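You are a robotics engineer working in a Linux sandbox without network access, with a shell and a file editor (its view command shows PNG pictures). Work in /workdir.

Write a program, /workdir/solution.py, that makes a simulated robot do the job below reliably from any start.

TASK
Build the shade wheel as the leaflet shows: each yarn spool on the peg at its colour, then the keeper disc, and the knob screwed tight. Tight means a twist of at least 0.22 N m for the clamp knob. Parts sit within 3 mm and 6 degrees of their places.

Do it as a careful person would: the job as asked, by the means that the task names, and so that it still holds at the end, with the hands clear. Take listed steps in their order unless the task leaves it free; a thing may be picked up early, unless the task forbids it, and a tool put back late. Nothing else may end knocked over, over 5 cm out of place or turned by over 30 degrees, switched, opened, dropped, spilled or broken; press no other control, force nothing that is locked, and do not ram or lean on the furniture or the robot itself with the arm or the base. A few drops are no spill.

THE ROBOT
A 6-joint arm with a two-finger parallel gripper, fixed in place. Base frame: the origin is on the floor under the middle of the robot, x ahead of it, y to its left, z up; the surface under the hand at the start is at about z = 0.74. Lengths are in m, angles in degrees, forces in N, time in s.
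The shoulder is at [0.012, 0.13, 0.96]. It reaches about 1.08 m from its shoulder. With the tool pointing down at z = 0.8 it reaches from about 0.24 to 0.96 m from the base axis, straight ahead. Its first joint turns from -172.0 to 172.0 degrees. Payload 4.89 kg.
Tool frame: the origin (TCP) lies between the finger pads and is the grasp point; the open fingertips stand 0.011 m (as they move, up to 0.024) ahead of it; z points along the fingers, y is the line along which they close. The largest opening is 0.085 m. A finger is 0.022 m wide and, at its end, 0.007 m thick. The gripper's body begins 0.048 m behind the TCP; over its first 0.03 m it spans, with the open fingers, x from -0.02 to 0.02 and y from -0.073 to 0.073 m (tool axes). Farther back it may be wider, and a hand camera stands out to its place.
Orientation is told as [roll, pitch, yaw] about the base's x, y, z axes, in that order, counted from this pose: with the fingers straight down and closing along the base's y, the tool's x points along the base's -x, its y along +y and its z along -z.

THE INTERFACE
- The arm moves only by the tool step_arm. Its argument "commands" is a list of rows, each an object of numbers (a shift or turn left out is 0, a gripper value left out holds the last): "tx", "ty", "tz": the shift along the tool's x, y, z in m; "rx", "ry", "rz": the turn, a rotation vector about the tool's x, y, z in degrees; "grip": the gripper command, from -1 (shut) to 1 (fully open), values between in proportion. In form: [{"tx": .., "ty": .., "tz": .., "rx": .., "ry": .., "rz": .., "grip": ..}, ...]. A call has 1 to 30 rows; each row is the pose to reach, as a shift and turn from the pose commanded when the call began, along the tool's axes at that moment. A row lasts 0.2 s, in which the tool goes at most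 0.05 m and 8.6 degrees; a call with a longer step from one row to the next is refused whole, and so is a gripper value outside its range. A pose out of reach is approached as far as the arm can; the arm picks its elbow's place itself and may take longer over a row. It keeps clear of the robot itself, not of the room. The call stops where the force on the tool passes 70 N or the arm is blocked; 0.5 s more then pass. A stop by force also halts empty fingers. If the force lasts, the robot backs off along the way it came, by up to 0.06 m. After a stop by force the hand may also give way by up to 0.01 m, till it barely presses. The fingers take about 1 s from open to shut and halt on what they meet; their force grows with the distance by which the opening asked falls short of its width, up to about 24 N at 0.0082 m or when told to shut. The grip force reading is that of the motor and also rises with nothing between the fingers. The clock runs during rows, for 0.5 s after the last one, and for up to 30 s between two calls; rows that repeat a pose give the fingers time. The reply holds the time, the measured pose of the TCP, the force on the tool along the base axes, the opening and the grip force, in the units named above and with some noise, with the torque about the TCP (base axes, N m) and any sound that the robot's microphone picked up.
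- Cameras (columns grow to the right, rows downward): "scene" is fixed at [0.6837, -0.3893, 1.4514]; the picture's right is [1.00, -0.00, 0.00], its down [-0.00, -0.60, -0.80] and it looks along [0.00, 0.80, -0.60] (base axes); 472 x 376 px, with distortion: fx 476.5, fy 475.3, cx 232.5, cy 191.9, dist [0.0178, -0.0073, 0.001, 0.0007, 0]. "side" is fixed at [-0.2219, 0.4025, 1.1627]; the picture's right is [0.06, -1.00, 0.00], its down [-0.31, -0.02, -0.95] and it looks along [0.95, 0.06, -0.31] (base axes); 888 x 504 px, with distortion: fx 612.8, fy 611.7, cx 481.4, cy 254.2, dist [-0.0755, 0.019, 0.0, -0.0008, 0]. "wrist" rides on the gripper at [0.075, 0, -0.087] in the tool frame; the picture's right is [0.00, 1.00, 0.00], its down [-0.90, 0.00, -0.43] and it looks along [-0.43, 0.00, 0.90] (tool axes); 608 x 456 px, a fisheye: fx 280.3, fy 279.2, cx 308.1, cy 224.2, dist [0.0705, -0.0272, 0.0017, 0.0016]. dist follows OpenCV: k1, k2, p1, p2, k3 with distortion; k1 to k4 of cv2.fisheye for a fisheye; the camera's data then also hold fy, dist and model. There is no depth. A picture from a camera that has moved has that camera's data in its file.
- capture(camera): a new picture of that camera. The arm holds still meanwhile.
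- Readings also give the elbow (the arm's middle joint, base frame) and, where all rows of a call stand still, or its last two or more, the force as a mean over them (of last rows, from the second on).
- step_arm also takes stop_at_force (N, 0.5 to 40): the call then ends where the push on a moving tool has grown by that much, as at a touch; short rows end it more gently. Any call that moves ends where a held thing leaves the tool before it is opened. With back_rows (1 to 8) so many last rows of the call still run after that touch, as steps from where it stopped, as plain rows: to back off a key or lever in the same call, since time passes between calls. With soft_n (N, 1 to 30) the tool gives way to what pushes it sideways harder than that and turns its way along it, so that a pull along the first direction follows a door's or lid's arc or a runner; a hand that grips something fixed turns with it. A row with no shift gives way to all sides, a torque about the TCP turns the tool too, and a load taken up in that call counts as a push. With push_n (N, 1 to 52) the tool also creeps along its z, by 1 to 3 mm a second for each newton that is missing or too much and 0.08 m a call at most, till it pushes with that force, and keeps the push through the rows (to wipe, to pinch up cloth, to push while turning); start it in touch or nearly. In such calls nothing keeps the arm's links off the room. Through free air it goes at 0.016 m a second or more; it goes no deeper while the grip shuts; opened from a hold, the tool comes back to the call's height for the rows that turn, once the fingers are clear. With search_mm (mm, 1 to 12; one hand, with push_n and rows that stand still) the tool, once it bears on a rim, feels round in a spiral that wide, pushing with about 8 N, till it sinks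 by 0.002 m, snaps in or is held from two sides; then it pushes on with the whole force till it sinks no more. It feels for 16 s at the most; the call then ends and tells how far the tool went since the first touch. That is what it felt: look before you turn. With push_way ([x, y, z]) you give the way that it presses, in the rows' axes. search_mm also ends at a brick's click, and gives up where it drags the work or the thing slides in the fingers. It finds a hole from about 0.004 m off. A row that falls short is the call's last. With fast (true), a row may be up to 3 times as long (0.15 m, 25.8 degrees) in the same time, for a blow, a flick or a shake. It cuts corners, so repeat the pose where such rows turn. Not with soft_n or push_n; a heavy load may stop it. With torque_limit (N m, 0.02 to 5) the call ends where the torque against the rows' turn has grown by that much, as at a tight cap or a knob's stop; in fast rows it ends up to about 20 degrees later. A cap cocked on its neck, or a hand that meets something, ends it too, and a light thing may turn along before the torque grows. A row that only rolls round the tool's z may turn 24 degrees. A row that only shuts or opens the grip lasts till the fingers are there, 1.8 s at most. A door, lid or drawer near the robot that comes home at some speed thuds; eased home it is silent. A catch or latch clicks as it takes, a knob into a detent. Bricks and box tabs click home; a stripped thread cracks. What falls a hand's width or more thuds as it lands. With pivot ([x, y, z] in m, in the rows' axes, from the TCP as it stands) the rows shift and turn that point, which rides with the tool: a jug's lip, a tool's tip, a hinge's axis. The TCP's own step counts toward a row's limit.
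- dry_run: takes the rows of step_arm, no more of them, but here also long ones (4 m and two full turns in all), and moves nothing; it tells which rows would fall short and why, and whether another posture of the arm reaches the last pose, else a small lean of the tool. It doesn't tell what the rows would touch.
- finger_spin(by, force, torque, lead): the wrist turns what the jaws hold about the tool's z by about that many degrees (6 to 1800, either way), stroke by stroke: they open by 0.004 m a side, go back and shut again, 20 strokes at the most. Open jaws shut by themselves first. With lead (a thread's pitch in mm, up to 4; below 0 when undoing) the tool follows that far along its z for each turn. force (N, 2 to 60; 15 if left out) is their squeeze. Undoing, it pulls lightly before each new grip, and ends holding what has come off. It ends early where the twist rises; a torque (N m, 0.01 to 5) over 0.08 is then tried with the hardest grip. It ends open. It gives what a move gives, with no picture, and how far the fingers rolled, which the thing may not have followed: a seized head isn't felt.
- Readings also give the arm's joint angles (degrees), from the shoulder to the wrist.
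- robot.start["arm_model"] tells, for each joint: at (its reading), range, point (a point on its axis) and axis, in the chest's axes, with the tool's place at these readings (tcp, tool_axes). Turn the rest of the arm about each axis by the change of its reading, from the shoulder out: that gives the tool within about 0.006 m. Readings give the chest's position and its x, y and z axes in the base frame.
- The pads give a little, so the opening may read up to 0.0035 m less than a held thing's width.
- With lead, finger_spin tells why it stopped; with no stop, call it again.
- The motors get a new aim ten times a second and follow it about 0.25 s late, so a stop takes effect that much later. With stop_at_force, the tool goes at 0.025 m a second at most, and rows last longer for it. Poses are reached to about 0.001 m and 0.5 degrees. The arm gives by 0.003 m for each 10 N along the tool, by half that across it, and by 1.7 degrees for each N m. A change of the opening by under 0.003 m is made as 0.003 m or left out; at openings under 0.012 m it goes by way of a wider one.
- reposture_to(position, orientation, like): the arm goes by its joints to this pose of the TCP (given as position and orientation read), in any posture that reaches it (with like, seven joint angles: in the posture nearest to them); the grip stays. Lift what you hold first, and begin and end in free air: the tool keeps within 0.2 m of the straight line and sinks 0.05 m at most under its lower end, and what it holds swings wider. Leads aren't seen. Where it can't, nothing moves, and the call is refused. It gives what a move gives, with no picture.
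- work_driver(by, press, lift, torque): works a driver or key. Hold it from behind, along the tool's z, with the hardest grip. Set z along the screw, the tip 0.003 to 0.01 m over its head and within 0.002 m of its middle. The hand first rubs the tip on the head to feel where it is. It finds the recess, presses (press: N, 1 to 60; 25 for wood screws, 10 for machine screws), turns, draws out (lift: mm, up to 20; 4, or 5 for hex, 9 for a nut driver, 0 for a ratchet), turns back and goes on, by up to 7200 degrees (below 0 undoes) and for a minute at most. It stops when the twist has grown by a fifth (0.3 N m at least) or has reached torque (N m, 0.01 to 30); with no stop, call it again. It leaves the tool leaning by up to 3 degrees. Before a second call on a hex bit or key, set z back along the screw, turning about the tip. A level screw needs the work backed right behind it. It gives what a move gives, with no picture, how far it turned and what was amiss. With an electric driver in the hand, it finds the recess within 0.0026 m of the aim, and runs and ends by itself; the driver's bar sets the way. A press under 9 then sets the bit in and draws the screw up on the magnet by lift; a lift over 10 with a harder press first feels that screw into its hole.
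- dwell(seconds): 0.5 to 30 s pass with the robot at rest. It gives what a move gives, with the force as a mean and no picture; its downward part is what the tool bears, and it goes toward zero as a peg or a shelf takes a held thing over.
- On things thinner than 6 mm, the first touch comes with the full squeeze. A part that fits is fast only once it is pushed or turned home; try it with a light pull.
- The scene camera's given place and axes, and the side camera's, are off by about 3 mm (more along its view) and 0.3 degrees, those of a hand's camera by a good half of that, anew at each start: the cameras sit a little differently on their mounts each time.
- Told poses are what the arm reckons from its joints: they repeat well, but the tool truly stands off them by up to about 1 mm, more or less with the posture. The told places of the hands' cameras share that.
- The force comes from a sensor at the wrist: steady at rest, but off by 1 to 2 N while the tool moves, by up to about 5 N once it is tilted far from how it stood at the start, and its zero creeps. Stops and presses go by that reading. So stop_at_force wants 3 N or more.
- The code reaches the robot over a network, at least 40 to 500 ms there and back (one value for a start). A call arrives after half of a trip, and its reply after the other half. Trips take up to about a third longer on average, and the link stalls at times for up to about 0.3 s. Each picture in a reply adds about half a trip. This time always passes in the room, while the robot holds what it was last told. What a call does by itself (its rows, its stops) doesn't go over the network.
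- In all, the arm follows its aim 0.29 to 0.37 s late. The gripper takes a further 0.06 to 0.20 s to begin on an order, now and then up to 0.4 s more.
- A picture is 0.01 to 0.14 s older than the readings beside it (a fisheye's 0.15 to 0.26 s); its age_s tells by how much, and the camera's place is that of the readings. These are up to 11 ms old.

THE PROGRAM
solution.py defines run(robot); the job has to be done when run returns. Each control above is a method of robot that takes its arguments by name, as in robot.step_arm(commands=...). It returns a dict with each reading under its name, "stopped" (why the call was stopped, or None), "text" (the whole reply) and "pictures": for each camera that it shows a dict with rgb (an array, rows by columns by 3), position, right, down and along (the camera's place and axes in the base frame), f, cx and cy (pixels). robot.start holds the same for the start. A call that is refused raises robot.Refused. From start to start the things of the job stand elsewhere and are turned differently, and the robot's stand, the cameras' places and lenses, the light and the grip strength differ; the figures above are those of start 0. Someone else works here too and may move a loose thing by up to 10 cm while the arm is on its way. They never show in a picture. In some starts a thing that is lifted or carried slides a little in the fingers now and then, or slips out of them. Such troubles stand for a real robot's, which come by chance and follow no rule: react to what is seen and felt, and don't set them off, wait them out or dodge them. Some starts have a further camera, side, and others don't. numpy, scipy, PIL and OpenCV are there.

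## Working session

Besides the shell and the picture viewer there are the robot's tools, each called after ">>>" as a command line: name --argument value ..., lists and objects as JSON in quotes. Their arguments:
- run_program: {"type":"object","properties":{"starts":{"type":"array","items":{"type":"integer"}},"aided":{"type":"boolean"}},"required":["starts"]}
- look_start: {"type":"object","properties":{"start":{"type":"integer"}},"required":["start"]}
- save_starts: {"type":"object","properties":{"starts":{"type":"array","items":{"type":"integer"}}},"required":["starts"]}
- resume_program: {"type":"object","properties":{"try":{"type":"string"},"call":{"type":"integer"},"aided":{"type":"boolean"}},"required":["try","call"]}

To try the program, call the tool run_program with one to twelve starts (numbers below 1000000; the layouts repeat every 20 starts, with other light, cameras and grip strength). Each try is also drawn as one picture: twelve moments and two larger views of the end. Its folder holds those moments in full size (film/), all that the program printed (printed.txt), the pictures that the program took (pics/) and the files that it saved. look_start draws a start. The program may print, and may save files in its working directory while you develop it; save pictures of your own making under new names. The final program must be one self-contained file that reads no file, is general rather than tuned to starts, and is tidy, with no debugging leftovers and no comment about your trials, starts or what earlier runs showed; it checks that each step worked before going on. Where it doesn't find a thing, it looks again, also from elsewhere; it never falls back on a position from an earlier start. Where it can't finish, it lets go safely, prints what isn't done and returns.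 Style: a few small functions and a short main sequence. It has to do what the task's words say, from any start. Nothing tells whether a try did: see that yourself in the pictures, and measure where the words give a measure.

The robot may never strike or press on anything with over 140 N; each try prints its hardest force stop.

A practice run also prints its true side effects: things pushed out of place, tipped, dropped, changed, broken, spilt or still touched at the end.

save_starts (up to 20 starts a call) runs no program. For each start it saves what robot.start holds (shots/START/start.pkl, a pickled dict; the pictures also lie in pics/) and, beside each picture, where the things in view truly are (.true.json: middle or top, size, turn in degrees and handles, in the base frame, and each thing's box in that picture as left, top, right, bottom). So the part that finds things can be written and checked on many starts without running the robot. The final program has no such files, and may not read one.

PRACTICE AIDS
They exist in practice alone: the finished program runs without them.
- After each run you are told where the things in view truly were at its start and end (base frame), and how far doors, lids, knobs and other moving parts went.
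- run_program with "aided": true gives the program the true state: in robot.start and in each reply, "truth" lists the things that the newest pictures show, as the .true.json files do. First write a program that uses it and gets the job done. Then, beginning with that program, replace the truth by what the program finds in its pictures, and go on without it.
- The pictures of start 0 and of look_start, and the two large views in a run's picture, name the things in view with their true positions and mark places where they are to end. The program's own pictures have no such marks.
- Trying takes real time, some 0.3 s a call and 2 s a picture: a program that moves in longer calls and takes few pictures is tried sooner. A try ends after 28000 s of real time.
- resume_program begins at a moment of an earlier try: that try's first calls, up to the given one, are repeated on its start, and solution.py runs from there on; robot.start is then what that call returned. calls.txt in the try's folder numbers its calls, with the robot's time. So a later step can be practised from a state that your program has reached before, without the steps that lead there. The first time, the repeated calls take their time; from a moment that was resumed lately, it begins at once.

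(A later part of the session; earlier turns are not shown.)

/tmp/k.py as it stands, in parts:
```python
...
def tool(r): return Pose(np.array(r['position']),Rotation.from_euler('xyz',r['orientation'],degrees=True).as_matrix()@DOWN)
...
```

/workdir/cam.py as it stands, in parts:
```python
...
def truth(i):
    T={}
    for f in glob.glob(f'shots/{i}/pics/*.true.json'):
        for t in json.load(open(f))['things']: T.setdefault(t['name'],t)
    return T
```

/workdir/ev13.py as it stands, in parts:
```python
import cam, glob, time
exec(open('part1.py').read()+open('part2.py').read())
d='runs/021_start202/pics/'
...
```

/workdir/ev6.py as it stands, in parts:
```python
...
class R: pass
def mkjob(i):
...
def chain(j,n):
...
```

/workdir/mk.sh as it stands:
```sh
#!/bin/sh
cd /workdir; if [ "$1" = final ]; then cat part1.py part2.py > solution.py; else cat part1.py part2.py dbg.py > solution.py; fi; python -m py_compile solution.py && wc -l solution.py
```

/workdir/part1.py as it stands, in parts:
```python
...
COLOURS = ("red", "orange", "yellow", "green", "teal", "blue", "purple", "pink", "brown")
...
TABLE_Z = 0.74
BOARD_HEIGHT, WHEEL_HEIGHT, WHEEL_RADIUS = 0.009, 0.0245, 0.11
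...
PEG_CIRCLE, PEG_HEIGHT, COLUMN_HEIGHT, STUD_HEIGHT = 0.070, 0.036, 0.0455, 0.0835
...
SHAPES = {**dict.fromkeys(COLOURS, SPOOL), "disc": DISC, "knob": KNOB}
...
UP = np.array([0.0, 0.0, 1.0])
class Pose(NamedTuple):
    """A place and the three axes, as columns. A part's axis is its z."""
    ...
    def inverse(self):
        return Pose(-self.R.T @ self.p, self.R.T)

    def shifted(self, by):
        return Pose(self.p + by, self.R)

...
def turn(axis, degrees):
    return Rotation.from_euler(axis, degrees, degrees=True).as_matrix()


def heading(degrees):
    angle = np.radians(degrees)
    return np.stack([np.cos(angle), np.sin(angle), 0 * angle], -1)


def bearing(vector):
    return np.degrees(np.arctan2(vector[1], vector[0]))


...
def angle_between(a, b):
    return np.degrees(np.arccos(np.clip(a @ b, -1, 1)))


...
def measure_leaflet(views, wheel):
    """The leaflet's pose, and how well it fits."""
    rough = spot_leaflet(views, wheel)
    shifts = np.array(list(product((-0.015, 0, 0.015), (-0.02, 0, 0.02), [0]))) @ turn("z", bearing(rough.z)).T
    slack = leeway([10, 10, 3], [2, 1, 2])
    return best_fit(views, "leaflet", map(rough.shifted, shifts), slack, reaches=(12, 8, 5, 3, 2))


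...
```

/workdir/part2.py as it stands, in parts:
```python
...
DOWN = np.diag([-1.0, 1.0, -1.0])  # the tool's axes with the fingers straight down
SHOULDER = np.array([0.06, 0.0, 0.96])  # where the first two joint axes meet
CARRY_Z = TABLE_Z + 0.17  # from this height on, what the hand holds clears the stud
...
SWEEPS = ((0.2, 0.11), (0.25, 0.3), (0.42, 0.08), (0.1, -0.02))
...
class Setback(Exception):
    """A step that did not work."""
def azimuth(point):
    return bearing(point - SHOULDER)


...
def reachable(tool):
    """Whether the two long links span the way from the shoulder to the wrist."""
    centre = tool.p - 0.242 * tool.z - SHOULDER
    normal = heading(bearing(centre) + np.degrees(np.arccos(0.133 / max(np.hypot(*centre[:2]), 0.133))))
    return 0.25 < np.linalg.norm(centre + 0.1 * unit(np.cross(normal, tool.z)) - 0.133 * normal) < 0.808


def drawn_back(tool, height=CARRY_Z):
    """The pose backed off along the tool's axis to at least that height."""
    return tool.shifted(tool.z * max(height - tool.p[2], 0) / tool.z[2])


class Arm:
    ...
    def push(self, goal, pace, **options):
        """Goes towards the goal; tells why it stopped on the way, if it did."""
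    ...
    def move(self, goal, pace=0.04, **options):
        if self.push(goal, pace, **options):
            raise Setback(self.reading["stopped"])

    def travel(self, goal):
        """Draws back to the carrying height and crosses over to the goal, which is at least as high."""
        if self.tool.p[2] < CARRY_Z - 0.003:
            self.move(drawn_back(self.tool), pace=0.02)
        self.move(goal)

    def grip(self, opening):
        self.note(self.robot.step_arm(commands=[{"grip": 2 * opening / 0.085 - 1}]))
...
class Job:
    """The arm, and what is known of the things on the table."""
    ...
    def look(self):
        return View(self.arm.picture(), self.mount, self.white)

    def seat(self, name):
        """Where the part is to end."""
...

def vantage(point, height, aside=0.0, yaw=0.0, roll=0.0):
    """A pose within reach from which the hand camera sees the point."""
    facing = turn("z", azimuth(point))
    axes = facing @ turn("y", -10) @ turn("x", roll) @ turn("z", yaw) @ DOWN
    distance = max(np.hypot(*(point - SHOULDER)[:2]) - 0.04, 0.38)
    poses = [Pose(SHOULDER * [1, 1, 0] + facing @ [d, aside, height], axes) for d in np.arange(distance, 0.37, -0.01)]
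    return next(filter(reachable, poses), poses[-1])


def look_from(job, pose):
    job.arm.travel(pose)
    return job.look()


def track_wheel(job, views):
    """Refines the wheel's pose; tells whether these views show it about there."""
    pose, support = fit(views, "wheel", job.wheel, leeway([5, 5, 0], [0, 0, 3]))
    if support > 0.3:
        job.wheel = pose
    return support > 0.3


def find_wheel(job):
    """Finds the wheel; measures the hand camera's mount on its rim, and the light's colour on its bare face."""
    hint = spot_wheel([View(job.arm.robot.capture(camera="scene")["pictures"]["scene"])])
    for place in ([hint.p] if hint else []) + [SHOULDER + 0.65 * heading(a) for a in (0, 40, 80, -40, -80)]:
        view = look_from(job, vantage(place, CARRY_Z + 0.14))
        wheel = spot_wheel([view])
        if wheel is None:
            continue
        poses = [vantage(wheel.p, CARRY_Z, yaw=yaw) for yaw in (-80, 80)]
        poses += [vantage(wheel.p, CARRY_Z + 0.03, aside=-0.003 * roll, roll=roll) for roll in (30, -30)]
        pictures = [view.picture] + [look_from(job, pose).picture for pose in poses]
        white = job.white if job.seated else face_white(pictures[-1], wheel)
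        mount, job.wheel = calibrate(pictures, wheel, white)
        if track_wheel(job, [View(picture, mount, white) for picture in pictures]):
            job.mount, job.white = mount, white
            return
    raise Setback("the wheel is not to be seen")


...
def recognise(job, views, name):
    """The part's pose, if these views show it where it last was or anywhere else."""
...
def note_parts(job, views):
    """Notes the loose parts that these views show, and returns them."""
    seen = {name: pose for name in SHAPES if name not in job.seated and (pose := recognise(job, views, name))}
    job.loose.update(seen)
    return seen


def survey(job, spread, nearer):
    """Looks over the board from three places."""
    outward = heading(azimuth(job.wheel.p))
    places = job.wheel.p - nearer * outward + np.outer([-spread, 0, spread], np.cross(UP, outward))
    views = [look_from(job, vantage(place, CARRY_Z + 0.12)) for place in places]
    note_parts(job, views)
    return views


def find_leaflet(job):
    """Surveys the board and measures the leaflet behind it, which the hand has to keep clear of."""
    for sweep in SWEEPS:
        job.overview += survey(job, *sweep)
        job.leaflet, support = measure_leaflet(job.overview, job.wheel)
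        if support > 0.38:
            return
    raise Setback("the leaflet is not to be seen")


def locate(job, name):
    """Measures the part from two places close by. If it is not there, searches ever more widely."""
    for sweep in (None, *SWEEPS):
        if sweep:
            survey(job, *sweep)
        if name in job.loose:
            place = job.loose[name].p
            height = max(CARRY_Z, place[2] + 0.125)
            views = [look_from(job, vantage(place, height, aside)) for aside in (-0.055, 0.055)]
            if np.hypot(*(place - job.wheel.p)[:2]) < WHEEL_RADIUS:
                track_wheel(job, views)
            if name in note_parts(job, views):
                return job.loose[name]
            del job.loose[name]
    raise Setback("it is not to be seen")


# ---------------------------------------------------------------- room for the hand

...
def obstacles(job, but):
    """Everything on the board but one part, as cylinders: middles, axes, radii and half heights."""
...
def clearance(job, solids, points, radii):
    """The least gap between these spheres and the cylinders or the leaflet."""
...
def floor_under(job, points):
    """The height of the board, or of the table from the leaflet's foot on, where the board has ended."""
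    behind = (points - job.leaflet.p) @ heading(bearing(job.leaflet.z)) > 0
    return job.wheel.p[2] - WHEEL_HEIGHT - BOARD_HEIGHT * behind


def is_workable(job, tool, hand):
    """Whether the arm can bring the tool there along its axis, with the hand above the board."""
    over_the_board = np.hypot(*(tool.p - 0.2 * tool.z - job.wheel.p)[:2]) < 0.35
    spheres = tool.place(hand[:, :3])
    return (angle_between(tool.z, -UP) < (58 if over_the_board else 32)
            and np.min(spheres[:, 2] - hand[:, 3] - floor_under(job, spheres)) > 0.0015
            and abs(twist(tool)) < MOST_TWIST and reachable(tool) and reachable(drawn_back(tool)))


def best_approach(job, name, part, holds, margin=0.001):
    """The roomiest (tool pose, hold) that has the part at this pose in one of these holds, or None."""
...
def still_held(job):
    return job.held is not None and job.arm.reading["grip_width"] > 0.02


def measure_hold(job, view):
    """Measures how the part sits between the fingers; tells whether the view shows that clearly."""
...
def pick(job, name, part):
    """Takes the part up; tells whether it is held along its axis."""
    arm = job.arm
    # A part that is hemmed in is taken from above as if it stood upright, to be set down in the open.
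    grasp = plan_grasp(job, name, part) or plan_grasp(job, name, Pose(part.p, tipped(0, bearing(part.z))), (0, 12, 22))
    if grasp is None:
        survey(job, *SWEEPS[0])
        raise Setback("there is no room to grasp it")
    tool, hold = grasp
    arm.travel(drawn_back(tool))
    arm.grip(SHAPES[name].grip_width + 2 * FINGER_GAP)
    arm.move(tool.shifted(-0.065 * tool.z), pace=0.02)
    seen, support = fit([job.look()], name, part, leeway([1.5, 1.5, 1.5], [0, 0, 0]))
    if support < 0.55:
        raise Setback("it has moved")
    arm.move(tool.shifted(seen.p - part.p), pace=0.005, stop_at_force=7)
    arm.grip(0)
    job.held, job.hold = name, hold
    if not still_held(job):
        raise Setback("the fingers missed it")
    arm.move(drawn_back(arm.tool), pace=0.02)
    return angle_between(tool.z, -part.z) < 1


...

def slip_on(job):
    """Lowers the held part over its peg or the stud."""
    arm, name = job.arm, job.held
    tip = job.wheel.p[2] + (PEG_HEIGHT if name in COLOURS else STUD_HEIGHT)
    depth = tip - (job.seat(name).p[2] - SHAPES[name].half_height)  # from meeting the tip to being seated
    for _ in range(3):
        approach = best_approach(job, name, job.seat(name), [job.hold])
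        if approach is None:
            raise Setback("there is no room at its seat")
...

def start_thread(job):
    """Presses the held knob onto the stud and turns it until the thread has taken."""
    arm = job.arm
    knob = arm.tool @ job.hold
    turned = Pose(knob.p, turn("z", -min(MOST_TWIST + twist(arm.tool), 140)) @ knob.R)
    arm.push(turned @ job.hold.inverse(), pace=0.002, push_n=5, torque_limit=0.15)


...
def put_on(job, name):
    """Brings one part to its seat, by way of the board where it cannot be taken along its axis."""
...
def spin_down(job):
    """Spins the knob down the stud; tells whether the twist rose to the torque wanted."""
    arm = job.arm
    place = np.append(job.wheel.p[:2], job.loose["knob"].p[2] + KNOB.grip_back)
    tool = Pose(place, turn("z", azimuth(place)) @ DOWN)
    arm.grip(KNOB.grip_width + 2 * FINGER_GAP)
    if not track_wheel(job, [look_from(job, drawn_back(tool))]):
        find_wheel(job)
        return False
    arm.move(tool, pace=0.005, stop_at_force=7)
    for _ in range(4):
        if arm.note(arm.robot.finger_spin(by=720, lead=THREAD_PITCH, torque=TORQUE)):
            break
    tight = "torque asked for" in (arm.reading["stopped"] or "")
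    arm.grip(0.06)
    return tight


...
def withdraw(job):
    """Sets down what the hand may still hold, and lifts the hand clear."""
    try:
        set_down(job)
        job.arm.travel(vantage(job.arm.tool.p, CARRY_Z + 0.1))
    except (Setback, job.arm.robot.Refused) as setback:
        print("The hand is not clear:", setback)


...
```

```bash
cd /workdir && nproc && cp part2.py part2_b021.py && python - <<'E'
s=open('part2.py').read()
def rep(old,new,n=1):
    global s
    assert s.count(old)==n,(old,s.count(old)); s=s.replace(old,new)
rep('''    def travel(self, goal):
        """Draws back to the carrying height and crosses over to the goal, which is at least as high."""
        if self.tool.p[2] < CARRY_Z - 0.003:
            self.move(drawn_back(self.tool), pace=0.02)
        self.move(goal)

''','')
rep('''def vantage(point, height, aside=0.0, yaw=0.0, roll=0.0):
    """A pose within reach from which the hand camera sees the point."""
    facing = turn("z", azimuth(point))
    axes = facing @ turn("y", -10) @ turn("x", roll) @ turn("z", yaw) @ DOWN
    distance = max(np.hypot(*(point - SHOULDER)[:2]) - 0.04, 0.38)
    poses = [Pose(SHOULDER * [1, 1, 0] + facing @ [d, aside, height], axes) for d in np.arange(distance, 0.37, -0.01)]
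    return next(filter(reachable, poses), poses[-1])


def look_from(job, pose):
    job.arm.travel(pose)
    return job.look()
''','''def behind_leaflet(job, points):
    """How far the points lie behind the line of the leaflet's foot; below 0 in front of it."""
    return (points - job.leaflet.p) @ heading(bearing(job.leaflet.z)) if job.leaflet else -np.inf


def travel(job, goal):
    """Draws back to the carrying height and crosses over to the goal, passing in front of the leaflet."""
    arm = job.arm
    if arm.tool.p[2] < CARRY_Z - 0.003:
        arm.move(drawn_back(arm.tool), pace=0.02)
    for end in (arm.tool, goal):
        if (depth := behind_leaflet(job, end.p)) > 0:
            arm.move(end.shifted(-depth * heading(bearing(job.leaflet.z))))
    arm.move(goal)


def vantage(job, point, height, aside=0.0, yaw=0.0, roll=0.0):
    """A pose within reach and in front of the leaflet from which the hand camera sees the point."""
    facing = turn("z", azimuth(point))
    distance = max(np.hypot(*(point - SHOULDER)[:2]) - 0.04, 0.38)
    for back in np.arange(0, distance - 0.37, 0.01):
        lean = min(10 + np.degrees(back / (height - TABLE_Z + 0.1)), 40)
        axes = facing @ turn("y", -lean) @ turn("x", roll) @ turn("z", yaw) @ DOWN
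        pose = Pose(SHOULDER * [1, 1, 0] + facing @ [distance - back, aside, height], axes)
        if reachable(pose) and behind_leaflet(job, pose.p) < 0:
            break
    return pose


def look_at(job, point, height, **stance):
    travel(job, vantage(job, point, height, **stance))
    return job.look()
''')
rep('''        view = look_from(job, vantage(place, CARRY_Z + 0.14))
''','''        view = look_at(job, place, CARRY_Z + 0.14)
''')
rep('''        poses = [vantage(wheel.p, CARRY_Z, yaw=yaw) for yaw in (-80, 80)]
        poses += [vantage(wheel.p, CARRY_Z + 0.03, aside=-0.003 * roll, roll=roll) for roll in (30, -30)]
        pictures = [view.picture] + [look_from(job, pose).picture for pose in poses]
''','''        views = [view] + [look_at(job, wheel.p, CARRY_Z, yaw=yaw) for yaw in (-80, 80)]
        views += [look_at(job, wheel.p, CARRY_Z + 0.03, aside=-0.003 * roll, roll=roll) for roll in (30, -30)]
        pictures = [view.picture for view in views]
''')
rep('''    views = [look_from(job, vantage(place, CARRY_Z + 0.12)) for place in places]
''','''    views = [look_at(job, place, CARRY_Z + 0.12) for place in places]
''')
rep('''        job.leaflet, support = measure_leaflet(job.overview, job.wheel)
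        if support > 0.38:
            return
''','''        leaflet, support = measure_leaflet(job.overview, job.wheel)
        if support > 0.38:
            job.leaflet = leaflet
            return
''')
a=s.index('def locate(job, name):'); b=s.index('# ---------------------------------------------------------------- room for the hand')
s=s[:a]+'''def inspect(job, name, views):
    """Measures the part from close by, from more sides if need be; tells whether it showed. Adds to the views."""
    place, close = job.loose[name].p, []
    for aside in (0.055, 0.14):
        close += [look_at(job, place, max(CARRY_Z, place[2] + 0.125), aside=side) for side in (-aside, aside)]
        if np.hypot(*(place - job.wheel.p)[:2]) < WHEEL_RADIUS:
            track_wheel(job, close)
        if name in note_parts(job, close):
            return True
    views += close
    del job.loose[name]
    return False


def locate(job, name):
    """The part's pose, measured afresh. If it is not where it was, the search goes ever wider."""
    views = []
    for sweep in (None, *SWEEPS):
        if sweep:
            views += survey(job, *sweep)
            if name not in job.loose and (pose := recognise(job, views, name)):
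                job.loose[name] = pose
        if name in job.loose and inspect(job, name, views):
            return job.loose[name]
    raise Setback("it is not to be seen")


'''+s[b:]
rep('''    behind = (points - job.leaflet.p) @ heading(bearing(job.leaflet.z)) > 0
    return job.wheel.p[2] - WHEEL_HEIGHT - BOARD_HEIGHT * behind
''','''    return job.wheel.p[2] - WHEEL_HEIGHT - BOARD_HEIGHT * (behind_leaflet(job, points) > 0)
''')
rep("job.wheel.p)[:2]) < 0.35","job.wheel.p)[:2]) < 0.42")
rep('''    if not track_wheel(job, [look_from(job, drawn_back(tool))]):
''','''    travel(job, drawn_back(tool))
    if not track_wheel(job, [job.look()]):
''')
rep("job.arm.travel(vantage(job.arm.tool.p, CARRY_Z + 0.1))","travel(job, vantage(job, job.arm.tool.p, CARRY_Z + 0.1))")
s=s.replace("arm.travel(","travel(job, ")
open('part2.py','w').write(s)
E
grep -n "travel\|look_from" part2.py | cut -c1-110; awk 'length>120' part2.py
python - <<'E'
import sys; sys.path.insert(0,'/workdir')
from cam import truth
import os; os.chdir('/workdir')
seen={}
for i in range(20):
    for k,t in truth(i).items():
        if 'spool' not in k and k not in('wheel base','keeper disc','clamp knob'): seen.setdefault(k,[]).append((i,t.get('size')))
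for k,v in seen.items(): print(k,len(v),v[0])
E
```

```text
2
126:def travel(job, goal):
151:    travel(job, vantage(job, point, height, **stance))
391:    travel(job, drawn_back(tool))
422:    travel(job, drawn_back(tool))
425:    travel(job, drawn_back(tool))
443:        travel(job, drawn_back(approach[0]))
507:    travel(job, drawn_back(tool))
533:        travel(job, vantage(job, job.arm.tool.p, CARRY_Z + 0.1))
yarn board 9 (0, [0.82, 0.32, 0.009])
bandana 2 (3, None)
tie-dyed t-shirt 7 (6, None)
```

```bash
cd /workdir; cat > ev15.py <<'E'
# planner on parts moved by 5-10 cm on the same support
from ev6 import *
import ev6, copy, multiprocessing as mp
def sim(a):
    i,k,only=a; rng=np.random.default_rng(1000*i+k); j=mkjob(i)
    n=only or rng.choice([c for c in COLOURS if c in j.loose])
    for m in SHAPES:
        if m==n: break
        j.seated.append(m); j.loose.pop(m,None)
    nb=bearing(j.leaflet.z); B=Pose(j.leaflet.p-.19*heading(nb),turn('z',nb))
    def level(p):
        q=np.abs(B.inverse().place(p))[:2]-[.16,.41]
        return 'on' if (q<-.018).all() else 'off' if (q>.018).any() else 'edge'
    p0=j.loose[n]; l0='on' if p0.p[2]>.77 else 'off'
    for _ in range(200):
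        p=p0.shifted(rng.uniform(.05,.1)*heading(rng.uniform(0,360)))
        if level(p.p)==l0 and clearance(j,obstacles(j,n),p.p[None],.018)>.012 and behind_leaflet(j,p.p)<.15: break
    else: return None
    j.loose[n]=p; c=chain(j,n)
    return i,n,p.p.round(3).tolist(),round(float(angle_between(p.z,UP))),B.inverse().place(p.p)[:2].round(3).tolist(),c
if __name__=='__main__':
    jobs=[(i,k,None) for i in range(20) for k in range(20)]+[(i,k,'yellow') for i in (2,6,12) for k in range(20)]
    with mp.Pool(2) as P: R=P.map(sim,jobs,4)
    for name,rs in (('any',R[:400]),('yellow',R[400:])):
        rs=[r for r in rs if r]; bad=[r for r in rs if 'seat' not in r[-1][-1]]
        print(name,len(rs),'bad',len(bad)); [print(' ',r) for r in bad]
E
OMP_NUM_THREADS=1 timeout 570 python ev15.py
```

```text
any 400 bad 0
yellow 60 bad 4
  (6, 'yellow', [0.58, 0.811, 0.758], 90, [0.269, 0.25], ['NOGRASP'])
  (12, 'yellow', [0.645, 0.808, 0.758], 90, [0.274, 0.251], ['NOGRASP'])
  (12, 'yellow', [0.627, 0.775, 0.758], 90, [0.238, 0.241], ['NOGRASP'])
  (12, 'yellow', [0.584, 0.737, 0.758], 90, [0.181, 0.244], ['NOGRASP'])
```

```bash
cd /workdir && OMP_NUM_THREADS=1 python ev6.py | cut -c1-200; ./mk.sh
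```

```text
0 disc:12/l12/g106 0/l0/g68 seat g15 | knob:12/l12/g25 0/l0/g32 seat g12 minseat 12 1s
1  minseat 12 1s
2 yellow:12/l12/g14 0/l0/g47 seat g14 minseat 12 1s
3  minseat 12 1s
4  minseat 12 1s
5  minseat 12 1s
6 yellow:105/l25/g7 45/l45/g12 0/l0/g34 seat g14 minseat 12 1s
7 green:90/l0/g119 45/l45/g21 0/l0/g34 seat g14 minseat 12 1s
8 red:90/l0/g9 45/l45/g15 0/l0/g34 seat g14 minseat 12 1s
9  minseat 12 1s
10 green:90/l0/g118 45/l45/g28 0/l0/g34 seat g14 minseat 12 1s
11  minseat 12 1s
12 yellow:105/l15/g57 45/l45/g26 0/l0/g32 seat g14 minseat 12 1s
13  minseat 12 1s
14  minseat 12 1s
15  minseat 12 1s
16  minseat 12 1s
17 teal:90/l0/g119 45/l45/g20 0/l0/g38 seat g14 | disc:12/l12/g81 0/l0/g143 seat g15 | knob:12/l12/g30 0/l0/g38 seat g12 minseat 12 1s
18 green:90/l0/g142 45/l45/g16 0/l0/g36 seat g14 minseat 12 1s
19  minseat 12 1s
1018 solution.py
```

>>> run_program --starts '[202,212,214,217,220,226]'

```text
start 202: the program ran to its end; ended at 824 s after 427 calls; force stops 0; side effects: none; picture: runs/022_start202/film.png
truly, at the start (base frame, m): wheel base middle [0.662, 0.4, 0.803], turned -45.0 degrees; red yarn spool middle [0.443, 0.45, 0.771], turned 135.0 degrees; orange yarn spool middle [0.791, 0.057, 0.771], turned 112.0 degrees; yellow yarn spool middle [0.614, 0.719, 0.762], turned -123.0 degrees; green yarn spool middle [0.519, 0.23, 0.762], turned 59.0 degrees; teal yarn spool middle [0.36, 0.552, 0.771], turned 21.0 degrees; blue yarn spool middle [0.604, 0.59, 0.771], turned -118.0 degrees; purple yarn spool middle [0.752, 0.247, 0.771], turned -88.0 degrees; pink yarn spool middle [0.413, 0.594, 0.771], turned 140.0 degrees; brown yarn spool middle [0.506, 0.479, 0.771], turned 116.0 degrees; keeper disc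 middle [0.893, 0.19, 0.76], turned -159.0 degrees; clamp knob middle [0.835, 0.319, 0.762], turned 135.0 degrees; tie-dyed t-shirt middle [0.234, 0.724, 0.772], its own corners (two of the hem, then the upper outer ends) [[0.174, 0.777, 0.741], [0.231, 0.732, 0.741], [0.199, 0.62, 0.741], [0.249, 0.817, 0.741]], the middle of its top edge [0.277, 0.649, 0.745], 21% lying open
truly, at the end (base frame, m): wheel base middle [0.662, 0.4, 0.803], turned -45.0 degrees; red yarn spool middle [0.612, 0.351, 0.795], turned 61.0 degrees; orange yarn spool middle [0.655, 0.33, 0.795], turned 103.0 degrees; yellow yarn spool middle [0.702, 0.343, 0.795], turned -88.0 degrees; green yarn spool middle [0.729, 0.382, 0.795], turned 81.0 degrees; teal yarn spool middle [0.726, 0.429, 0.795], turned 47.0 degrees; blue yarn spool middle [0.691, 0.464, 0.795], turned 170.0 degrees; purple yarn spool middle [0.643, 0.468, 0.795], turned -93.0 degrees; pink yarn spool middle [0.605, 0.44, 0.795], turned 101.0 degrees; brown yarn spool middle [0.592, 0.394, 0.795], turned 160.0 degrees; keeper disc middle [0.662, 0.4, 0.83], turned -139.0 degrees; clamp knob middle [0.662, 0.4, 0.855], turned 124.0 degrees; yarn board middle [0.641, 0.379, 0.744], turned -45.0 degrees; shade wheel leaflet middle [0.831, 0.569, 0.873], turned -45.0 degrees
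red: stopped in row 5: the held thing left the tool; the commanded pose is now the measured one
The shade wheel is built and its knob is tight.

start 212: the program ran to its end; ended at 906 s after 459 calls; force stops 0; side effects: none; picture: runs/022_start212/film.png
truly, at the start (base frame, m): wheel base middle [0.614, 0.418, 0.803], turned -135.0 degrees; red yarn spool middle [0.4, 0.512, 0.771], turned -44.0 degrees; orange yarn spool middle [0.756, 0.17, 0.771], turned -71.0 degrees; yellow yarn spool middle [0.556, 0.819, 0.757], turned 143.0 degrees; green yarn spool middle [0.655, 0.221, 0.771], turned 163.0 degrees; teal yarn spool middle [0.329, 0.629, 0.771], turned -6.0 degrees; blue yarn spool middle [0.59, 0.675, 0.771], turned -143.0 degrees; purple yarn spool middle [0.768, 0.322, 0.771], turned 135.0 degrees; pink yarn spool middle [0.384, 0.668, 0.771], turned -88.0 degrees; brown yarn spool middle [0.527, 0.583, 0.771], turned -103.0 degrees; keeper disc middle [0.876, 0.258, 0.76], turned -16.0 degrees; clamp knob middle [0.812, 0.38, 0.762], turned 80.0 degrees
truly, at the end (base frame, m): wheel base middle [0.614, 0.418, 0.803], turned -135.0 degrees; red yarn spool middle [0.565, 0.467, 0.795], turned -52.0 degrees; orange yarn spool middle [0.544, 0.423, 0.795], turned -34.0 degrees; yellow yarn spool middle [0.557, 0.377, 0.795], turned 80.0 degrees; green yarn spool middle [0.596, 0.35, 0.795], turned 123.0 degrees; teal yarn spool middle [0.644, 0.354, 0.795], turned -52.0 degrees; blue yarn spool middle [0.677, 0.388, 0.795], turned -163.0 degrees; purple yarn spool middle [0.682, 0.436, 0.795], turned -177.0 degrees; pink yarn spool middle [0.655, 0.476, 0.795], turned -40.0 degrees; brown yarn spool middle [0.607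, 0.487, 0.795], turned -145.0 degrees; keeper disc middle [0.615, 0.419, 0.83], turned 13.0 degrees; clamp knob middle [0.614, 0.418, 0.855], turned 76.0 degrees; yarn board middle [0.641, 0.45, 0.744], turned -45.0 degrees; shade wheel leaflet middle [0.831, 0.64, 0.873], turned -45.0 degrees
yellow: it has moved
yellow: it has moved
The shade wheel is built and its knob is tight.

start 214: the program ran to its end; ended at 792 s after 433 calls; force stops 0; side effects: none; picture: runs/022_start214/film.png
truly, at the start (base frame, m): wheel base middle [0.621, 0.412, 0.803], turned 44.0 degrees; red yarn spool middle [0.42, 0.421, 0.771], turned 111.0 degrees; orange yarn spool middle [0.723, 0.145, 0.771], turned -171.0 degrees; yellow yarn spool middle [0.515, 0.663, 0.771], turned 68.0 degrees; green yarn spool middle [0.658, 0.173, 0.771], turned 26.0 degrees; teal yarn spool middle [0.337, 0.46, 0.771], turned -15.0 degrees; blue yarn spool middle [0.59, 0.605, 0.771], turned 155.0 degrees; purple yarn spool middle [0.768, 0.252, 0.771], turned 135.0 degrees; pink yarn spool middle [0.475, 0.587, 0.771], turned -140.0 degrees; brown yarn spool middle [0.506, 0.513, 0.771], turned 135.0 degrees; keeper disc middle [0.911, 0.2, 0.76], turned -133.0 degrees; clamp knob middle [0.841, 0.363, 0.762], turned -41.0 degrees; yarn board middle [0.641, 0.379, 0.744], turned -45.0 degrees
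truly, at the end (base frame, m): wheel base middle [0.621, 0.411, 0.803], turned 44.0 degrees; red yarn spool middle [0.669, 0.361, 0.795], turned 73.0 degrees; orange yarn spool middle [0.69, 0.404, 0.795], turned -138.0 degrees; yellow yarn spool middle [0.679, 0.451, 0.795], turned 102.0 degrees; green yarn spool middle [0.64, 0.479, 0.795], turned -1.0 degrees; teal yarn spool middle [0.593, 0.476, 0.795], turned -55.0 degrees; blue yarn spool middle [0.557, 0.442, 0.795], turned 144.0 degrees; purple yarn spool middle [0.552, 0.395, 0.795], turned -171.0 degrees; pink yarn spool middle [0.58, 0.355, 0.795], turned -80.0 degrees; brown yarn spool middle [0.625, 0.341, 0.795], turned 26.0 degrees; keeper disc middle [0.622, 0.411, 0.83], turned -111.0 degrees; clamp knob middle [0.621, 0.411, 0.855], turned -52.0 degrees; yarn board middle [0.641, 0.379, 0.744], turned -45.0 degrees; shade wheel leaflet middle [0.831, 0.569, 0.873], turned -45.0 degrees
knob: it does not go on
The shade wheel is built and its knob is tight.

start 217: the program ran to its end; ended at 915 s after 495 calls; force stops 0; side effects: none; picture: runs/022_start217/film.png
truly, at the start (base frame, m): wheel base middle [0.733, 0.4, 0.803], turned -45.0 degrees; red yarn spool middle [0.45, 0.433, 0.771], turned -171.0 degrees; orange yarn spool middle [0.799, 0.134, 0.771], turned -147.0 degrees; yellow yarn spool middle [0.578, 0.618, 0.771], turned -134.0 degrees; green yarn spool middle [0.682, 0.228, 0.771], turned -138.0 degrees; teal yarn spool middle [0.329, 0.469, 0.757], turned -42.0 degrees; blue yarn spool middle [0.646, 0.591, 0.771], turned 107.0 degrees; purple yarn spool middle [0.829, 0.283, 0.771], turned -36.0 degrees; pink yarn spool middle [0.47,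 0.578, 0.771], turned 118.0 degrees; brown yarn spool middle [0.601, 0.492, 0.771], turned 9.0 degrees; keeper disc middle [0.959, 0.202, 0.76], turned 135.0 degrees; clamp knob middle [0.935, 0.342, 0.762], turned -135.0 degrees; yarn board middle [0.711, 0.379, 0.744], turned -45.0 degrees
truly, at the end (base frame, m): wheel base middle [0.733, 0.4, 0.803], turned -45.0 degrees; red yarn spool middle [0.682, 0.351, 0.795], turned 125.0 degrees; orange yarn spool middle [0.727, 0.331, 0.795], turned -162.0 degrees; yellow yarn spool middle [0.773, 0.342, 0.795], turned -160.0 degrees; green yarn spool middle [0.8, 0.382, 0.795], turned -117.0 degrees; teal yarn spool middle [0.797, 0.429, 0.795], turned 109.0 degrees; blue yarn spool middle [0.762, 0.464, 0.795], turned 38.0 degrees; purple yarn spool middle [0.714, 0.468, 0.795], turned 4.0 degrees; pink yarn spool middle [0.675, 0.441, 0.795], turned 90.0 degrees; brown yarn spool middle [0.662, 0.394, 0.795], turned 97.0 degrees; keeper disc middle [0.733, 0.401, 0.83], turned 147.0 degrees; clamp knob middle [0.733, 0.4, 0.855], turned -135.0 degrees; yarn board middle [0.711, 0.379, 0.744], turned -45.0 degrees; shade wheel leaflet middle [0.903, 0.576, 0.873], turned -45.0 degrees
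teal: stopped in row 5: the held thing left the tool; the commanded pose is now the measured one
The shade wheel is built and its knob is tight.

start 220: the program ran to its end; ended at 916 s after 432 calls; force stops 0; side effects: none; picture: runs/022_start220/film.png
truly, at the start (base frame, m): wheel base middle [0.697, 0.436, 0.803], turned -45.0 degrees; red yarn spool middle [0.416, 0.462, 0.771], turned 166.0 degrees; orange yarn spool middle [0.807, 0.122, 0.771], turned 145.0 degrees; yellow yarn spool middle [0.527, 0.702, 0.771], turned 0.0 degrees; green yarn spool middle [0.67, 0.199, 0.771], turned -90.0 degrees; teal yarn spool middle [0.34, 0.5, 0.767], turned 60.0 degrees; blue yarn spool middle [0.605, 0.612, 0.771], turned 135.0 degrees; purple yarn spool middle [0.812, 0.327, 0.771], turned 57.0 degrees; pink yarn spool middle [0.418, 0.607, 0.771], turned -12.0 degrees; brown yarn spool middle [0.536, 0.505, 0.771], turned -103.0 degrees; keeper disc middle [0.94, 0.225, 0.76], turned -47.0 degrees; clamp knob middle [0.887, 0.387, 0.762], turned 108.0 degrees; tie-dyed t-shirt middle [0.269, 0.76, 0.772], its own corners (two of the hem, then the upper outer ends) [[0.21, 0.813, 0.741], [0.267, 0.767, 0.741], [0.234, 0.655, 0.741], [0.285, 0.853, 0.741]], the middle of its top edge [0.312, 0.684, 0.745], 21% lying open
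truly, at the end (base frame, m): wheel base middle [0.697, 0.436, 0.803], turned -45.0 degrees; red yarn spool middle [0.647, 0.387, 0.795], turned 100.0 degrees; orange yarn spool middle [0.69, 0.366, 0.795], turned 134.0 degrees; yellow yarn spool middle [0.737, 0.378, 0.795], turned -22.0 degrees; green yarn spool middle [0.765, 0.417, 0.795], turned -64.0 degrees; teal yarn spool middle [0.761, 0.465, 0.795], turned 80.0 degrees; blue yarn spool middle [0.726, 0.5, 0.795], turned 62.0 degrees; purple yarn spool middle [0.679, 0.504, 0.795], turned 85.0 degrees; pink yarn spool middle [0.64, 0.475, 0.795], turned -47.0 degrees; brown yarn spool middle [0.627, 0.429, 0.795], turned -54.0 degrees; keeper disc middle [0.697, 0.436, 0.83], turned -23.0 degrees; clamp knob middle [0.697, 0.436, 0.855], turned 94.0 degrees; yarn board middle [0.676, 0.414, 0.744], turned -45.0 degrees; shade wheel leaflet middle [0.866, 0.604, 0.873], turned -45.0 degrees
The shade wheel is built and its knob is tight.

start 226: the program ran to its end; ended at 828 s after 447 calls; force stops 0; side effects: none; picture: runs/022_start226/film.png
truly, at the start (base frame, m): wheel base middle [0.591, 0.471, 0.803], turned -45.0 degrees; red yarn spool middle [0.346, 0.54, 0.771], turned 6.0 degrees; orange yarn spool middle [0.61, 0.081, 0.762], turned 15.0 degrees; yellow yarn spool middle [0.535, 0.769, 0.757], turned -53.0 degrees; green yarn spool middle [0.518, 0.293, 0.771], turned -168.0 degrees; teal yarn spool middle [0.308, 0.584, 0.771], turned 135.0 degrees; blue yarn spool middle [0.529, 0.649, 0.771], turned -145.0 degrees; purple yarn spool middle [0.686, 0.315, 0.771], turned -146.0 degrees; pink yarn spool middle [0.351, 0.663, 0.771], turned 75.0 degrees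; brown yarn spool middle [0.433, 0.551, 0.771], turned -137.0 degrees; keeper disc middle [0.817, 0.273, 0.76], turned 135.0 degrees; clamp knob middle [0.725, 0.389, 0.762], turned -48.0 degrees
truly, at the end (base frame, m): wheel base middle [0.591, 0.471, 0.803], turned -45.0 degrees; red yarn spool middle [0.541, 0.422, 0.795], turned -110.0 degrees; orange yarn spool middle [0.584, 0.401, 0.795], turned 2.0 degrees; yellow yarn spool middle [0.631, 0.413, 0.795], turned -100.0 degrees; green yarn spool middle [0.658, 0.453, 0.795], turned -154.0 degrees; teal yarn spool middle [0.654, 0.5, 0.795], turned 157.0 degrees; blue yarn spool middle [0.62, 0.534, 0.795], turned 138.0 degrees; purple yarn spool middle [0.572, 0.539, 0.795], turned -157.0 degrees; pink yarn spool middle [0.533, 0.511, 0.795], turned 69.0 degrees; brown yarn spool middle [0.521, 0.464, 0.795], turned -94.0 degrees; keeper disc middle [0.591, 0.471, 0.83], turned 158.0 degrees; clamp knob middle [0.591, 0.471, 0.855], turned -36.0 degrees; yarn board middle [0.57, 0.45, 0.744], turned -45.0 degrees; shade wheel leaflet middle [0.766, 0.646, 0.873], turned -45.0 degrees
disc: the fingers missed it
The shade wheel is built and its knob is tight.
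```

```bash
cd /workdir; sed -n '/put_on disc/,$p' runs/022_start214/debug.txt | grep -v "measure knob" | cut -c1-170; echo; grep "yellow\|pregrasp\|SETBACK" runs/022_start212/debug.txt | grep -v "survey\|measure y" | sed -n 3,16p | cut -c1-150; echo;  sed -n '/put_on brown/,/put_on disc/p' runs/022_start226/debug.txt | grep -v "measure disc"| head -9 | cut -c1-150
```

```text
 put_on disc -> None 
  locate knob -> P([840.0, 362.6, 762.4] t0.0@0 x@-82.6) 
   plan_grasp knob -> (P([840.0, 362.6, 777.9] t0.0@0 x@-152.6), P([0.0, 0.0, 15.5] t0.0@0 x@180.0)) 
    pregrasp [-0.1 -0.2  0.3] sup 0.96
    call 523.9 [0.8402, 0.3624, 0.7781] [0.0, 0.1, 27.3] [0.2, -0.2, 0.7] [0.04, 0.03, 0.03] 0.0476 0.1 None 
  pick knob -> True 
   measure_hold -> True hold [-0.5 -0.  14.9] tilt [ 1.2 -0.1] sup 0.75
   track_wheel -> True P([620.2, 411.5, 773.8] t0.0@-38 x@-46.0) sup 0.53
    call 532.9 [0.6199, 0.4112, 0.8913] [-0.3, 1.3, 33.8] [0.4, -0.1, 0.5] [0.02, 0.04, 0.01] 0.0356 23.1 None 
    call 535.7 [0.6207, 0.411, 0.8842] [0.1, 1.1, 33.8] [0.8, -0.1, 0.0] [0.01, -0.01, 0.02] 0.0356 23.0 TOUCH 
    call 536.7 [0.6206, 0.4111, 0.8837] [0.0, 1.0, 33.8] [1.5, -0.9, 1.4] [0.0, -0.06, 0.02] 0.0356 23.0 None 
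   measure_hold -> True hold [-0.7 -0.2 15.2] tilt [ 1.5 -0.1] sup 0.81
   track_wheel -> True P([620.3, 411.4, 773.8] t0.0@-37 x@-46.0) sup 0.53
    call 541.6 [0.6205, 0.4114, 0.8919] [-0.3, 1.4, 33.8] [0.2, -0.1, 0.8] [0.02, 0.03, 0.02] 0.0356 23.4 None 
    call 544.5 [0.6203, 0.4113, 0.8849] [-0.4, 1.3, 33.8] [0.7, -0.2, 1.1] [-0.01, -0.1, 0.02] 0.0356 23.4 TOUCH 
    call 545.4 [0.62, 0.4111, 0.8849] [-0.4, 1.2, 33.8] [2.8, 0.0, 2.8] [0.0, -0.06, 0.02] 0.0356 23.5 None 
   measure_hold -> True hold [-0.2 -0.  15.6] tilt [ 2.6 -0.1] sup 0.75
   track_wheel -> True P([620.0, 411.3, 773.8] t0.0@-37 x@-46.0) sup 0.54
    call 550.3 [0.6203, 0.4112, 0.8926] [0.1, 2.3, 33.9] [0.4, -0.7, 1.1] [0.11, 0.06, 0.02] 0.0356 23.5 None 
    call 553.2 [0.6206, 0.4115, 0.8856] [-0.1, 2.9, 33.8] [0.7, -0.4, 1.5] [0.1, 0.07, 0.01] 0.0356 23.2 TOUCH 
    call 554.2 [0.6206, 0.4115, 0.8856] [-0.1, 2.9, 33.8] [0.2, -0.8, 3.7] [0.11, 0.05, 0.01] 0.0356 23.1 None 
   slip_on SETBACK it does not go on
  plan_rest -> P([789.5, 350.0, 778.4] t2.6@-147 x@-150.0) 
  measure_hold -> True hold [-0.4  0.3 15.3] tilt [ 2.4 -0.2] sup 0.74
  plan_rest -> P([789.4, 349.7, 778.2] t2.4@-146 x@-150.0) 
    call 563.6 [0.7898, 0.3498, 0.7862] [-0.2, 2.6, 30.3] [-0.1, -0.3, 0.3] [0.07, -0.02, 0.02] 0.0356 24.1 None 
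    call 565.6 [0.7896, 0.3497, 0.7781] [-0.2, 2.6, 30.3] [-0.2, -0.1, 1.5] [0.06, -0.07, 0.04] 0.0356 23.7 TOUCH 
  locate knob -> P([788.6, 349.6, 762.8] t0.0@0 x@-57.2) 
   plan_grasp knob -> (P([788.6, 349.6, 778.3] t0.0@0 x@-157.2), P([0.0, 0.0, 15.5] t0.0@0 x@180.0)) 
    pregrasp [-0.  -0.2 -0. ] sup 0.95
    call 582.8 [0.7889, 0.3485, 0.7779] [-0.3, 0.2, 22.9] [-0.2, -0.3, 0.9] [0.03, -0.03, 0.03] 0.0468 0.0 None 
  pick knob -> True 
   measure_hold -> True hold [-0.5  0.2 15.5] tilt [2.3 0. ] sup 0.79
   track_wheel -> True P([620.1, 411.4, 773.8] t0.0@-36 x@-46.1) sup 0.52
    call 590.9 [0.62, 0.412, 0.8922] [-0.1, 2.2, 33.9] [0.5, -0.4, 0.2] [0.04, 0.07, 0.03] 0.0356 24.1 None 
    call 594.2 [0.6205, 0.4113, 0.879] [0.1, 2.6, 34.4] [0.5, -0.1, 1.3] [0.06, 0.03, 0.03] 0.0356 23.8 TOUCH 
    call 595.2 [0.6205, 0.4113, 0.879] [0.1, 2.6, 34.4] [-0.1, -0.4, 3.6] [0.05, 0.01, 0.03] 0.0356 24.0 None 
  slip_on -> None 
    call 599.5 [0.6206, 0.4117, 0.8784] [0.5, 2.7, -103.6] [-1.1, 0.0, 4.8] [-0.09, -0.05, 0.05] 0.0356 23.6 None 
  start_thread -> None 
   track_wheel -> True P([619.9, 411.3, 773.8] t0.0@-36 x@-46.0) sup 0.60
  locate knob -> P([620.0, 411.2, 862.4] t0.0@0 x@73.0) 
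 put_on knob -> None 
  track_wheel -> True P([620.2, 411.3, 773.8] t0.0@-35 x@-46.0) sup 0.55
    call 618.4 [0.62, 0.4115, 0.8777] [-0.1, 0.2, 36.3] [0.0, -0.2, 0.6] [0.03, -0.01, 0.03] 0.0472 0.0 None 
    call 673.3 [0.6205, 0.4112, 0.8762] [-0.3, 0.5, 36.7] [0.5, 0.3, 1.0] [-0.05, 0.07, 0.01] 0.052 0.0 None 720.0
    call 728.8 [0.6205, 0.4116, 0.8755] [-0.8, 0.8, 36.7] [-0.4, -0.6, 0.5] [0.08, -0.05, 0.02] 0.052 0.0 None 720.0
    call 781.9 [0.6202, 0.4117, 0.875] [-1.3, 0.6, 20.9] [0.3, -0.5, 1.4] [0.05, 0.04, 0.02] 0.052 0.0 the twist at the wrist rose to the torque asked for 596.0
   track_wheel -> True P([619.9, 411.5, 773.8] t0.0@-34 x@-46.0) sup 0.60
  locate knob -> P([619.9, 411.1, 855.2] t0.0@0 x@175.1) 
 tighten -> None 

  locate yellow -> P([556.7, 819.2, 757.2] t88.0@52 x@52.3) 
   plan_grasp yellow -> (P([554.3, 816.1, 770.1] t17.0@52 x@-127.7), P([0.0, 0.0, 13.5] t75.0@180 x@0.0)) 
    pregrasp [ 0.8  0.7 -0.4] sup 0.85
  pick yellow -> False 
  locate yellow -> P([460.8, 509.2, 765.8] t85.7@178 x@-2.2) 
   plan_grasp yellow -> (P([450.6, 509.6, 774.6] t49.3@-2 x@177.8), P([0.0, 0.0, 13.5] t45.0@0 x@180.0)) 
    pregrasp [ 0.5 -1.2  1. ] sup 0.54
   pick SETBACK it has moved
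  locate yellow -> P([460.8, 509.2, 765.5] t86.2@178 x@-2.4) 
   plan_grasp yellow -> (P([450.6, 509.7, 774.4] t48.8@-2 x@177.6), P([0.0, 0.0, 13.5] t45.0@0 x@180.0)) 
    pregrasp [ 0.7 -1.4  1.5] sup 0.50
   pick SETBACK it has moved
  locate yellow -> P([461.0, 509.6, 765.0] t86.3@178 x@-2.1) 
   plan_grasp yellow -> (P([450.9, 510.0, 773.9] t48.7@-2 x@177.9), P([0.0, 0.0, 13.5] t45.0@0 x@180.0)) 

 put_on brown -> None 
  locate disc -> P([816.8, 273.9, 760.2] t0.0@0 x@10.4) 
   plan_grasp disc -> (P([816.8, 273.9, 779.7] t0.0@0 x@-159.6), P([0.0, 0.0, 19.5] t0.0@0 x@180.0)) 
    pregrasp [-0. -0.  0.] sup 0.90
    call 558.2 [0.8169, 0.2738, 0.7797] [0.2, -0.4, 20.7] [0.0, 0.8, 0.4] [-0.12, 0.0, 0.01] 0.0432 0.1 None 
   pick SETBACK the fingers missed it
  locate disc -> P([736.8, 236.5, 760.1] t0.0@0 x@-62.1) 
   plan_grasp disc -> (P([736.8, 236.5, 779.6] t0.0@0 x@-162.1), P([0.0, 0.0, 19.5] t0.0@0 x@180.0)) 
    pregrasp [-0.   0.1  0.1] sup 0.90
```

```bash
cd /workdir && python - <<'E'
import glob,re,numpy as np
ok=[];bad=[];att={}
for d in sorted(glob.glob('runs/01[1-6]_*')+glob.glob('runs/022_*')):
    L=open(d+'/debug.txt').read().splitlines(); name=None; n=0
    for i,l in enumerate(L):
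        if m:=re.search(r'plan_grasp (\w+)',l): name=m[1]
        if m:=re.search(r'pregrasp.*sup ([\d.]+)',l):
            (bad if 'has moved' in L[i+1] else ok).append((float(m[1]),name,d[5:]))
        if 'pick ' in l: n=0
        if 'track_wheel' in l: n+=1
        if 'slip_on' in l and 'DROP' not in l:
            k='spool' if name not in('disc','knob') else name
            att.setdefault(k,[]).append((n,'ok' if '->' in l else l.split('SETBACK')[1][:22],d[5:]))
print('ok lowest',sorted(ok)[:10],len(ok)); print('moved',sorted(b[0] for b in bad))
for k,v in att.items(): print(k,len(v),[x for x in v if x[0]!=1 and x[0]!=0])
E
sed -i 's/n=only or rng.choice/n=only or rng.choice/; s/jobs=.*/jobs=[(i,k,("disc","knob")[k%2]) for i in range(20) for k in range(20)]/' ev15.py; sed -i "s/l0='on' if p0.p\[2\]>.77 else 'off'/l0='on' if p0.p[2]>.77 or n not in COLOURS else 'off'; rad=SHAPES[n].radius/; s/q<-.018/q<-(.018 if n!='disc' else .03)/; s/p.p\[None\],.018)/p.p[None],rad)/; s/p0=j.loose\[n\];/p0=j.loose.get(n) or j.wheel;/" ev15.py; OMP_NUM_THREADS=1 timeout 550 python ev15.py
```

```text
any 400 bad 0
yellow 0 bad 0Traceback (most recent call last):
  File "<stdin>", line 14, in <module>
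TypeError: '<' not supported between instances of 'str' and 'NoneType'
```

```bash
cd /workdir && cat > st.py <<'E'
import glob,re,sys,numpy as np
ok=[];bad=[];att={}
for d in sorted(sum((glob.glob('runs/'+a+'_*') for a in sys.argv[1:]),[])):
    L=open(d+'/debug.txt').read().splitlines(); name='?'; n=0
    for i,l in enumerate(L):
        if m:=re.search(r'locate (\w+)',l): name=m[1]
        if m:=re.search(r'pregrasp.*sup ([\d.]+)',l):
            (bad if 'has moved' in L[i+1] else ok).append((float(m[1]),name,d[5:]))
        if 'pick ' in l: n=0
        if 'track_wheel' in l: n+=1
        if 'slip_on' in l and 'DROP' not in l:
            k='spool' if name not in('disc','knob') else name
            att.setdefault(k,[]).append((n,'ok' if '->' in l else l.split('SETBACK')[1][:22],d[5:]))
print('ok lowest',sorted(ok)[:10],len(ok)); print('moved',sorted(b[0] for b in bad))
for k,v in att.items(): print(k,len(v),[x for x in v if x[0]!=1 and x[0]!=0])
E
python st.py '01[1-6]' 022; awk '$2>530 && $2<538' runs/022_start214/calls.txt | tr '\n' ';'; awk '$2>140 && $2<175' runs/021_start202/calls.txt | tr '\n' ';'
```

```text
ok lowest [(0.58, 'knob', '015_start53'), (0.64, 'yellow', '022_start212'), (0.72, 'knob', '015_start51'), (0.73, 'green', '011_start7'), (0.75, 'green', '014_start27'), (0.75, 'knob', '016_start59'), (0.77, 'green', '013_start38'), (0.77, 'green', '014_start30'), (0.77, 'knob', '016_start43'), (0.78, 'green', '011_start10')] 585
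moved [0.0, 0.0, 0.0, 0.0, 0.0, 0.0, 0.0, 0.0, 0.0, 0.0, 0.0, 0.0, 0.0, 0.0, 0.0, 0.5, 0.54]
spool 395 []
disc 43 []
knob 42 [(3, ' it does not go on', '022_start214')]
353 531.1 s dwell;354 531.1 s capture;355 532.9 s step_arm;356 533.8 s step_arm;357 535.7 s step_arm;358 536.7 s step_arm;359 537.8 s step_arm;83 141.1 s step_arm;84 142.3 s dwell;85 142.4 s capture;86 143.9 s step_arm;87 145.1 s dwell;88 145.2 s capture;89 148.0 s step_arm;90 150.6 s step_arm;91 151.8 s dwell;92 151.9 s capture;93 154.4 s step_arm;94 155.5 s dwell;95 155.6 s capture;96 160.6 s step_arm;97 162.0 s step_arm;98 163.7 s step_arm;99 164.8 s dwell;100 165.0 s capture;101 166.5 s step_arm;102 168.1 s step_arm;103 170.7 s step_arm;104 171.9 s dwell;105 172.0 s capture;106 173.5 s step_arm;107 174.7 s dwell;108 174.9 s capture;
```

```bash
cd /workdir && python - <<'E'
s=open('part2.py').read()
def rep(old,new,n=1):
    global s
    assert s.count(old)==n,(old,s.count(old)); s=s.replace(old,new)
rep("    if support < 0.55:\n","    if support < 0.35:\n")
a=s.index('def slip_on(job):'); b=s.index('def start_thread(job):')
s=s[:a]+'''def lower_onto(job, goal):
    """Lowers the held part from above this pose of the tool; tells whether the peg or stud went into its bore."""
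    arm, name = job.arm, job.held
    tip = job.wheel.p[2] + (PEG_HEIGHT if name in COLOURS else STUD_HEIGHT)
    meeting = goal.shifted((tip - job.seat(name).p[2] + SHAPES[name].half_height) * UP)
    arm.move(meeting.shifted(0.006 * UP), pace=0.005, stop_at_force=7)
    arm.move(meeting.shifted(0.006 * UP))
    if name == "knob":
        arm.push(goal.shifted(0.005 * UP), pace=0.002, stop_at_force=4)
        arm.push(arm.tool, pace=0.002, push_n=5)
    else:
        arm.push(goal.shifted(-0.003 * UP), pace=0.002, stop_at_force=5)
    entered = meeting.p[2] - 0.004
    if still_held(job) and arm.tool.p[2] > entered:
        arm.push(arm.tool, pace=0.002, push_n=8, search_mm=3)
    return still_held(job) and arm.tool.p[2] < entered


def slip_on(job):
    """Carries the held part over its peg or the stud, measures both afresh, and slips it on."""
    for _ in range(3):
        approach = best_approach(job, job.held, job.seat(job.held), [job.hold])
        if approach is None:
            raise Setback("there is no room at its seat")
        axes = (approach[0] @ job.hold).R
        travel(job, drawn_back(approach[0]))
        view = job.look()
        if not measure_hold(job, view):
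            raise Setback("it sits askew in the fingers")
        if not track_wheel(job, [view]):
            find_wheel(job)
        elif lower_onto(job, Pose(job.seat(job.held).p, axes) @ job.hold.inverse()):
            return
    raise Setback("it does not go on")


'''+s[b:]
open('part2.py','w').write(s)
E
cat > only_yellow.py <<'E'

def run(robot):
    job = Job(robot); job.seated = ["red", "orange"]
    try:
        find_wheel(job); find_leaflet(job); put_on(job, "yellow"); print("yellow done")
    except Setback as s:
        print("Stopped", s)
    withdraw(job)
E
cat > bias.py <<'E'

_lower = lower_onto; _rng = np.random.default_rng(1)
def lower_onto(job, goal):
    return _lower(job, goal.shifted((.0018 if job.held == "knob" else .0028) * heading(_rng.uniform(0, 360))))
E
awk 'length>120' part2.py; cat part1.py part2.py dbg.py only_yellow.py > solution.py
```

```text
(no output)
```

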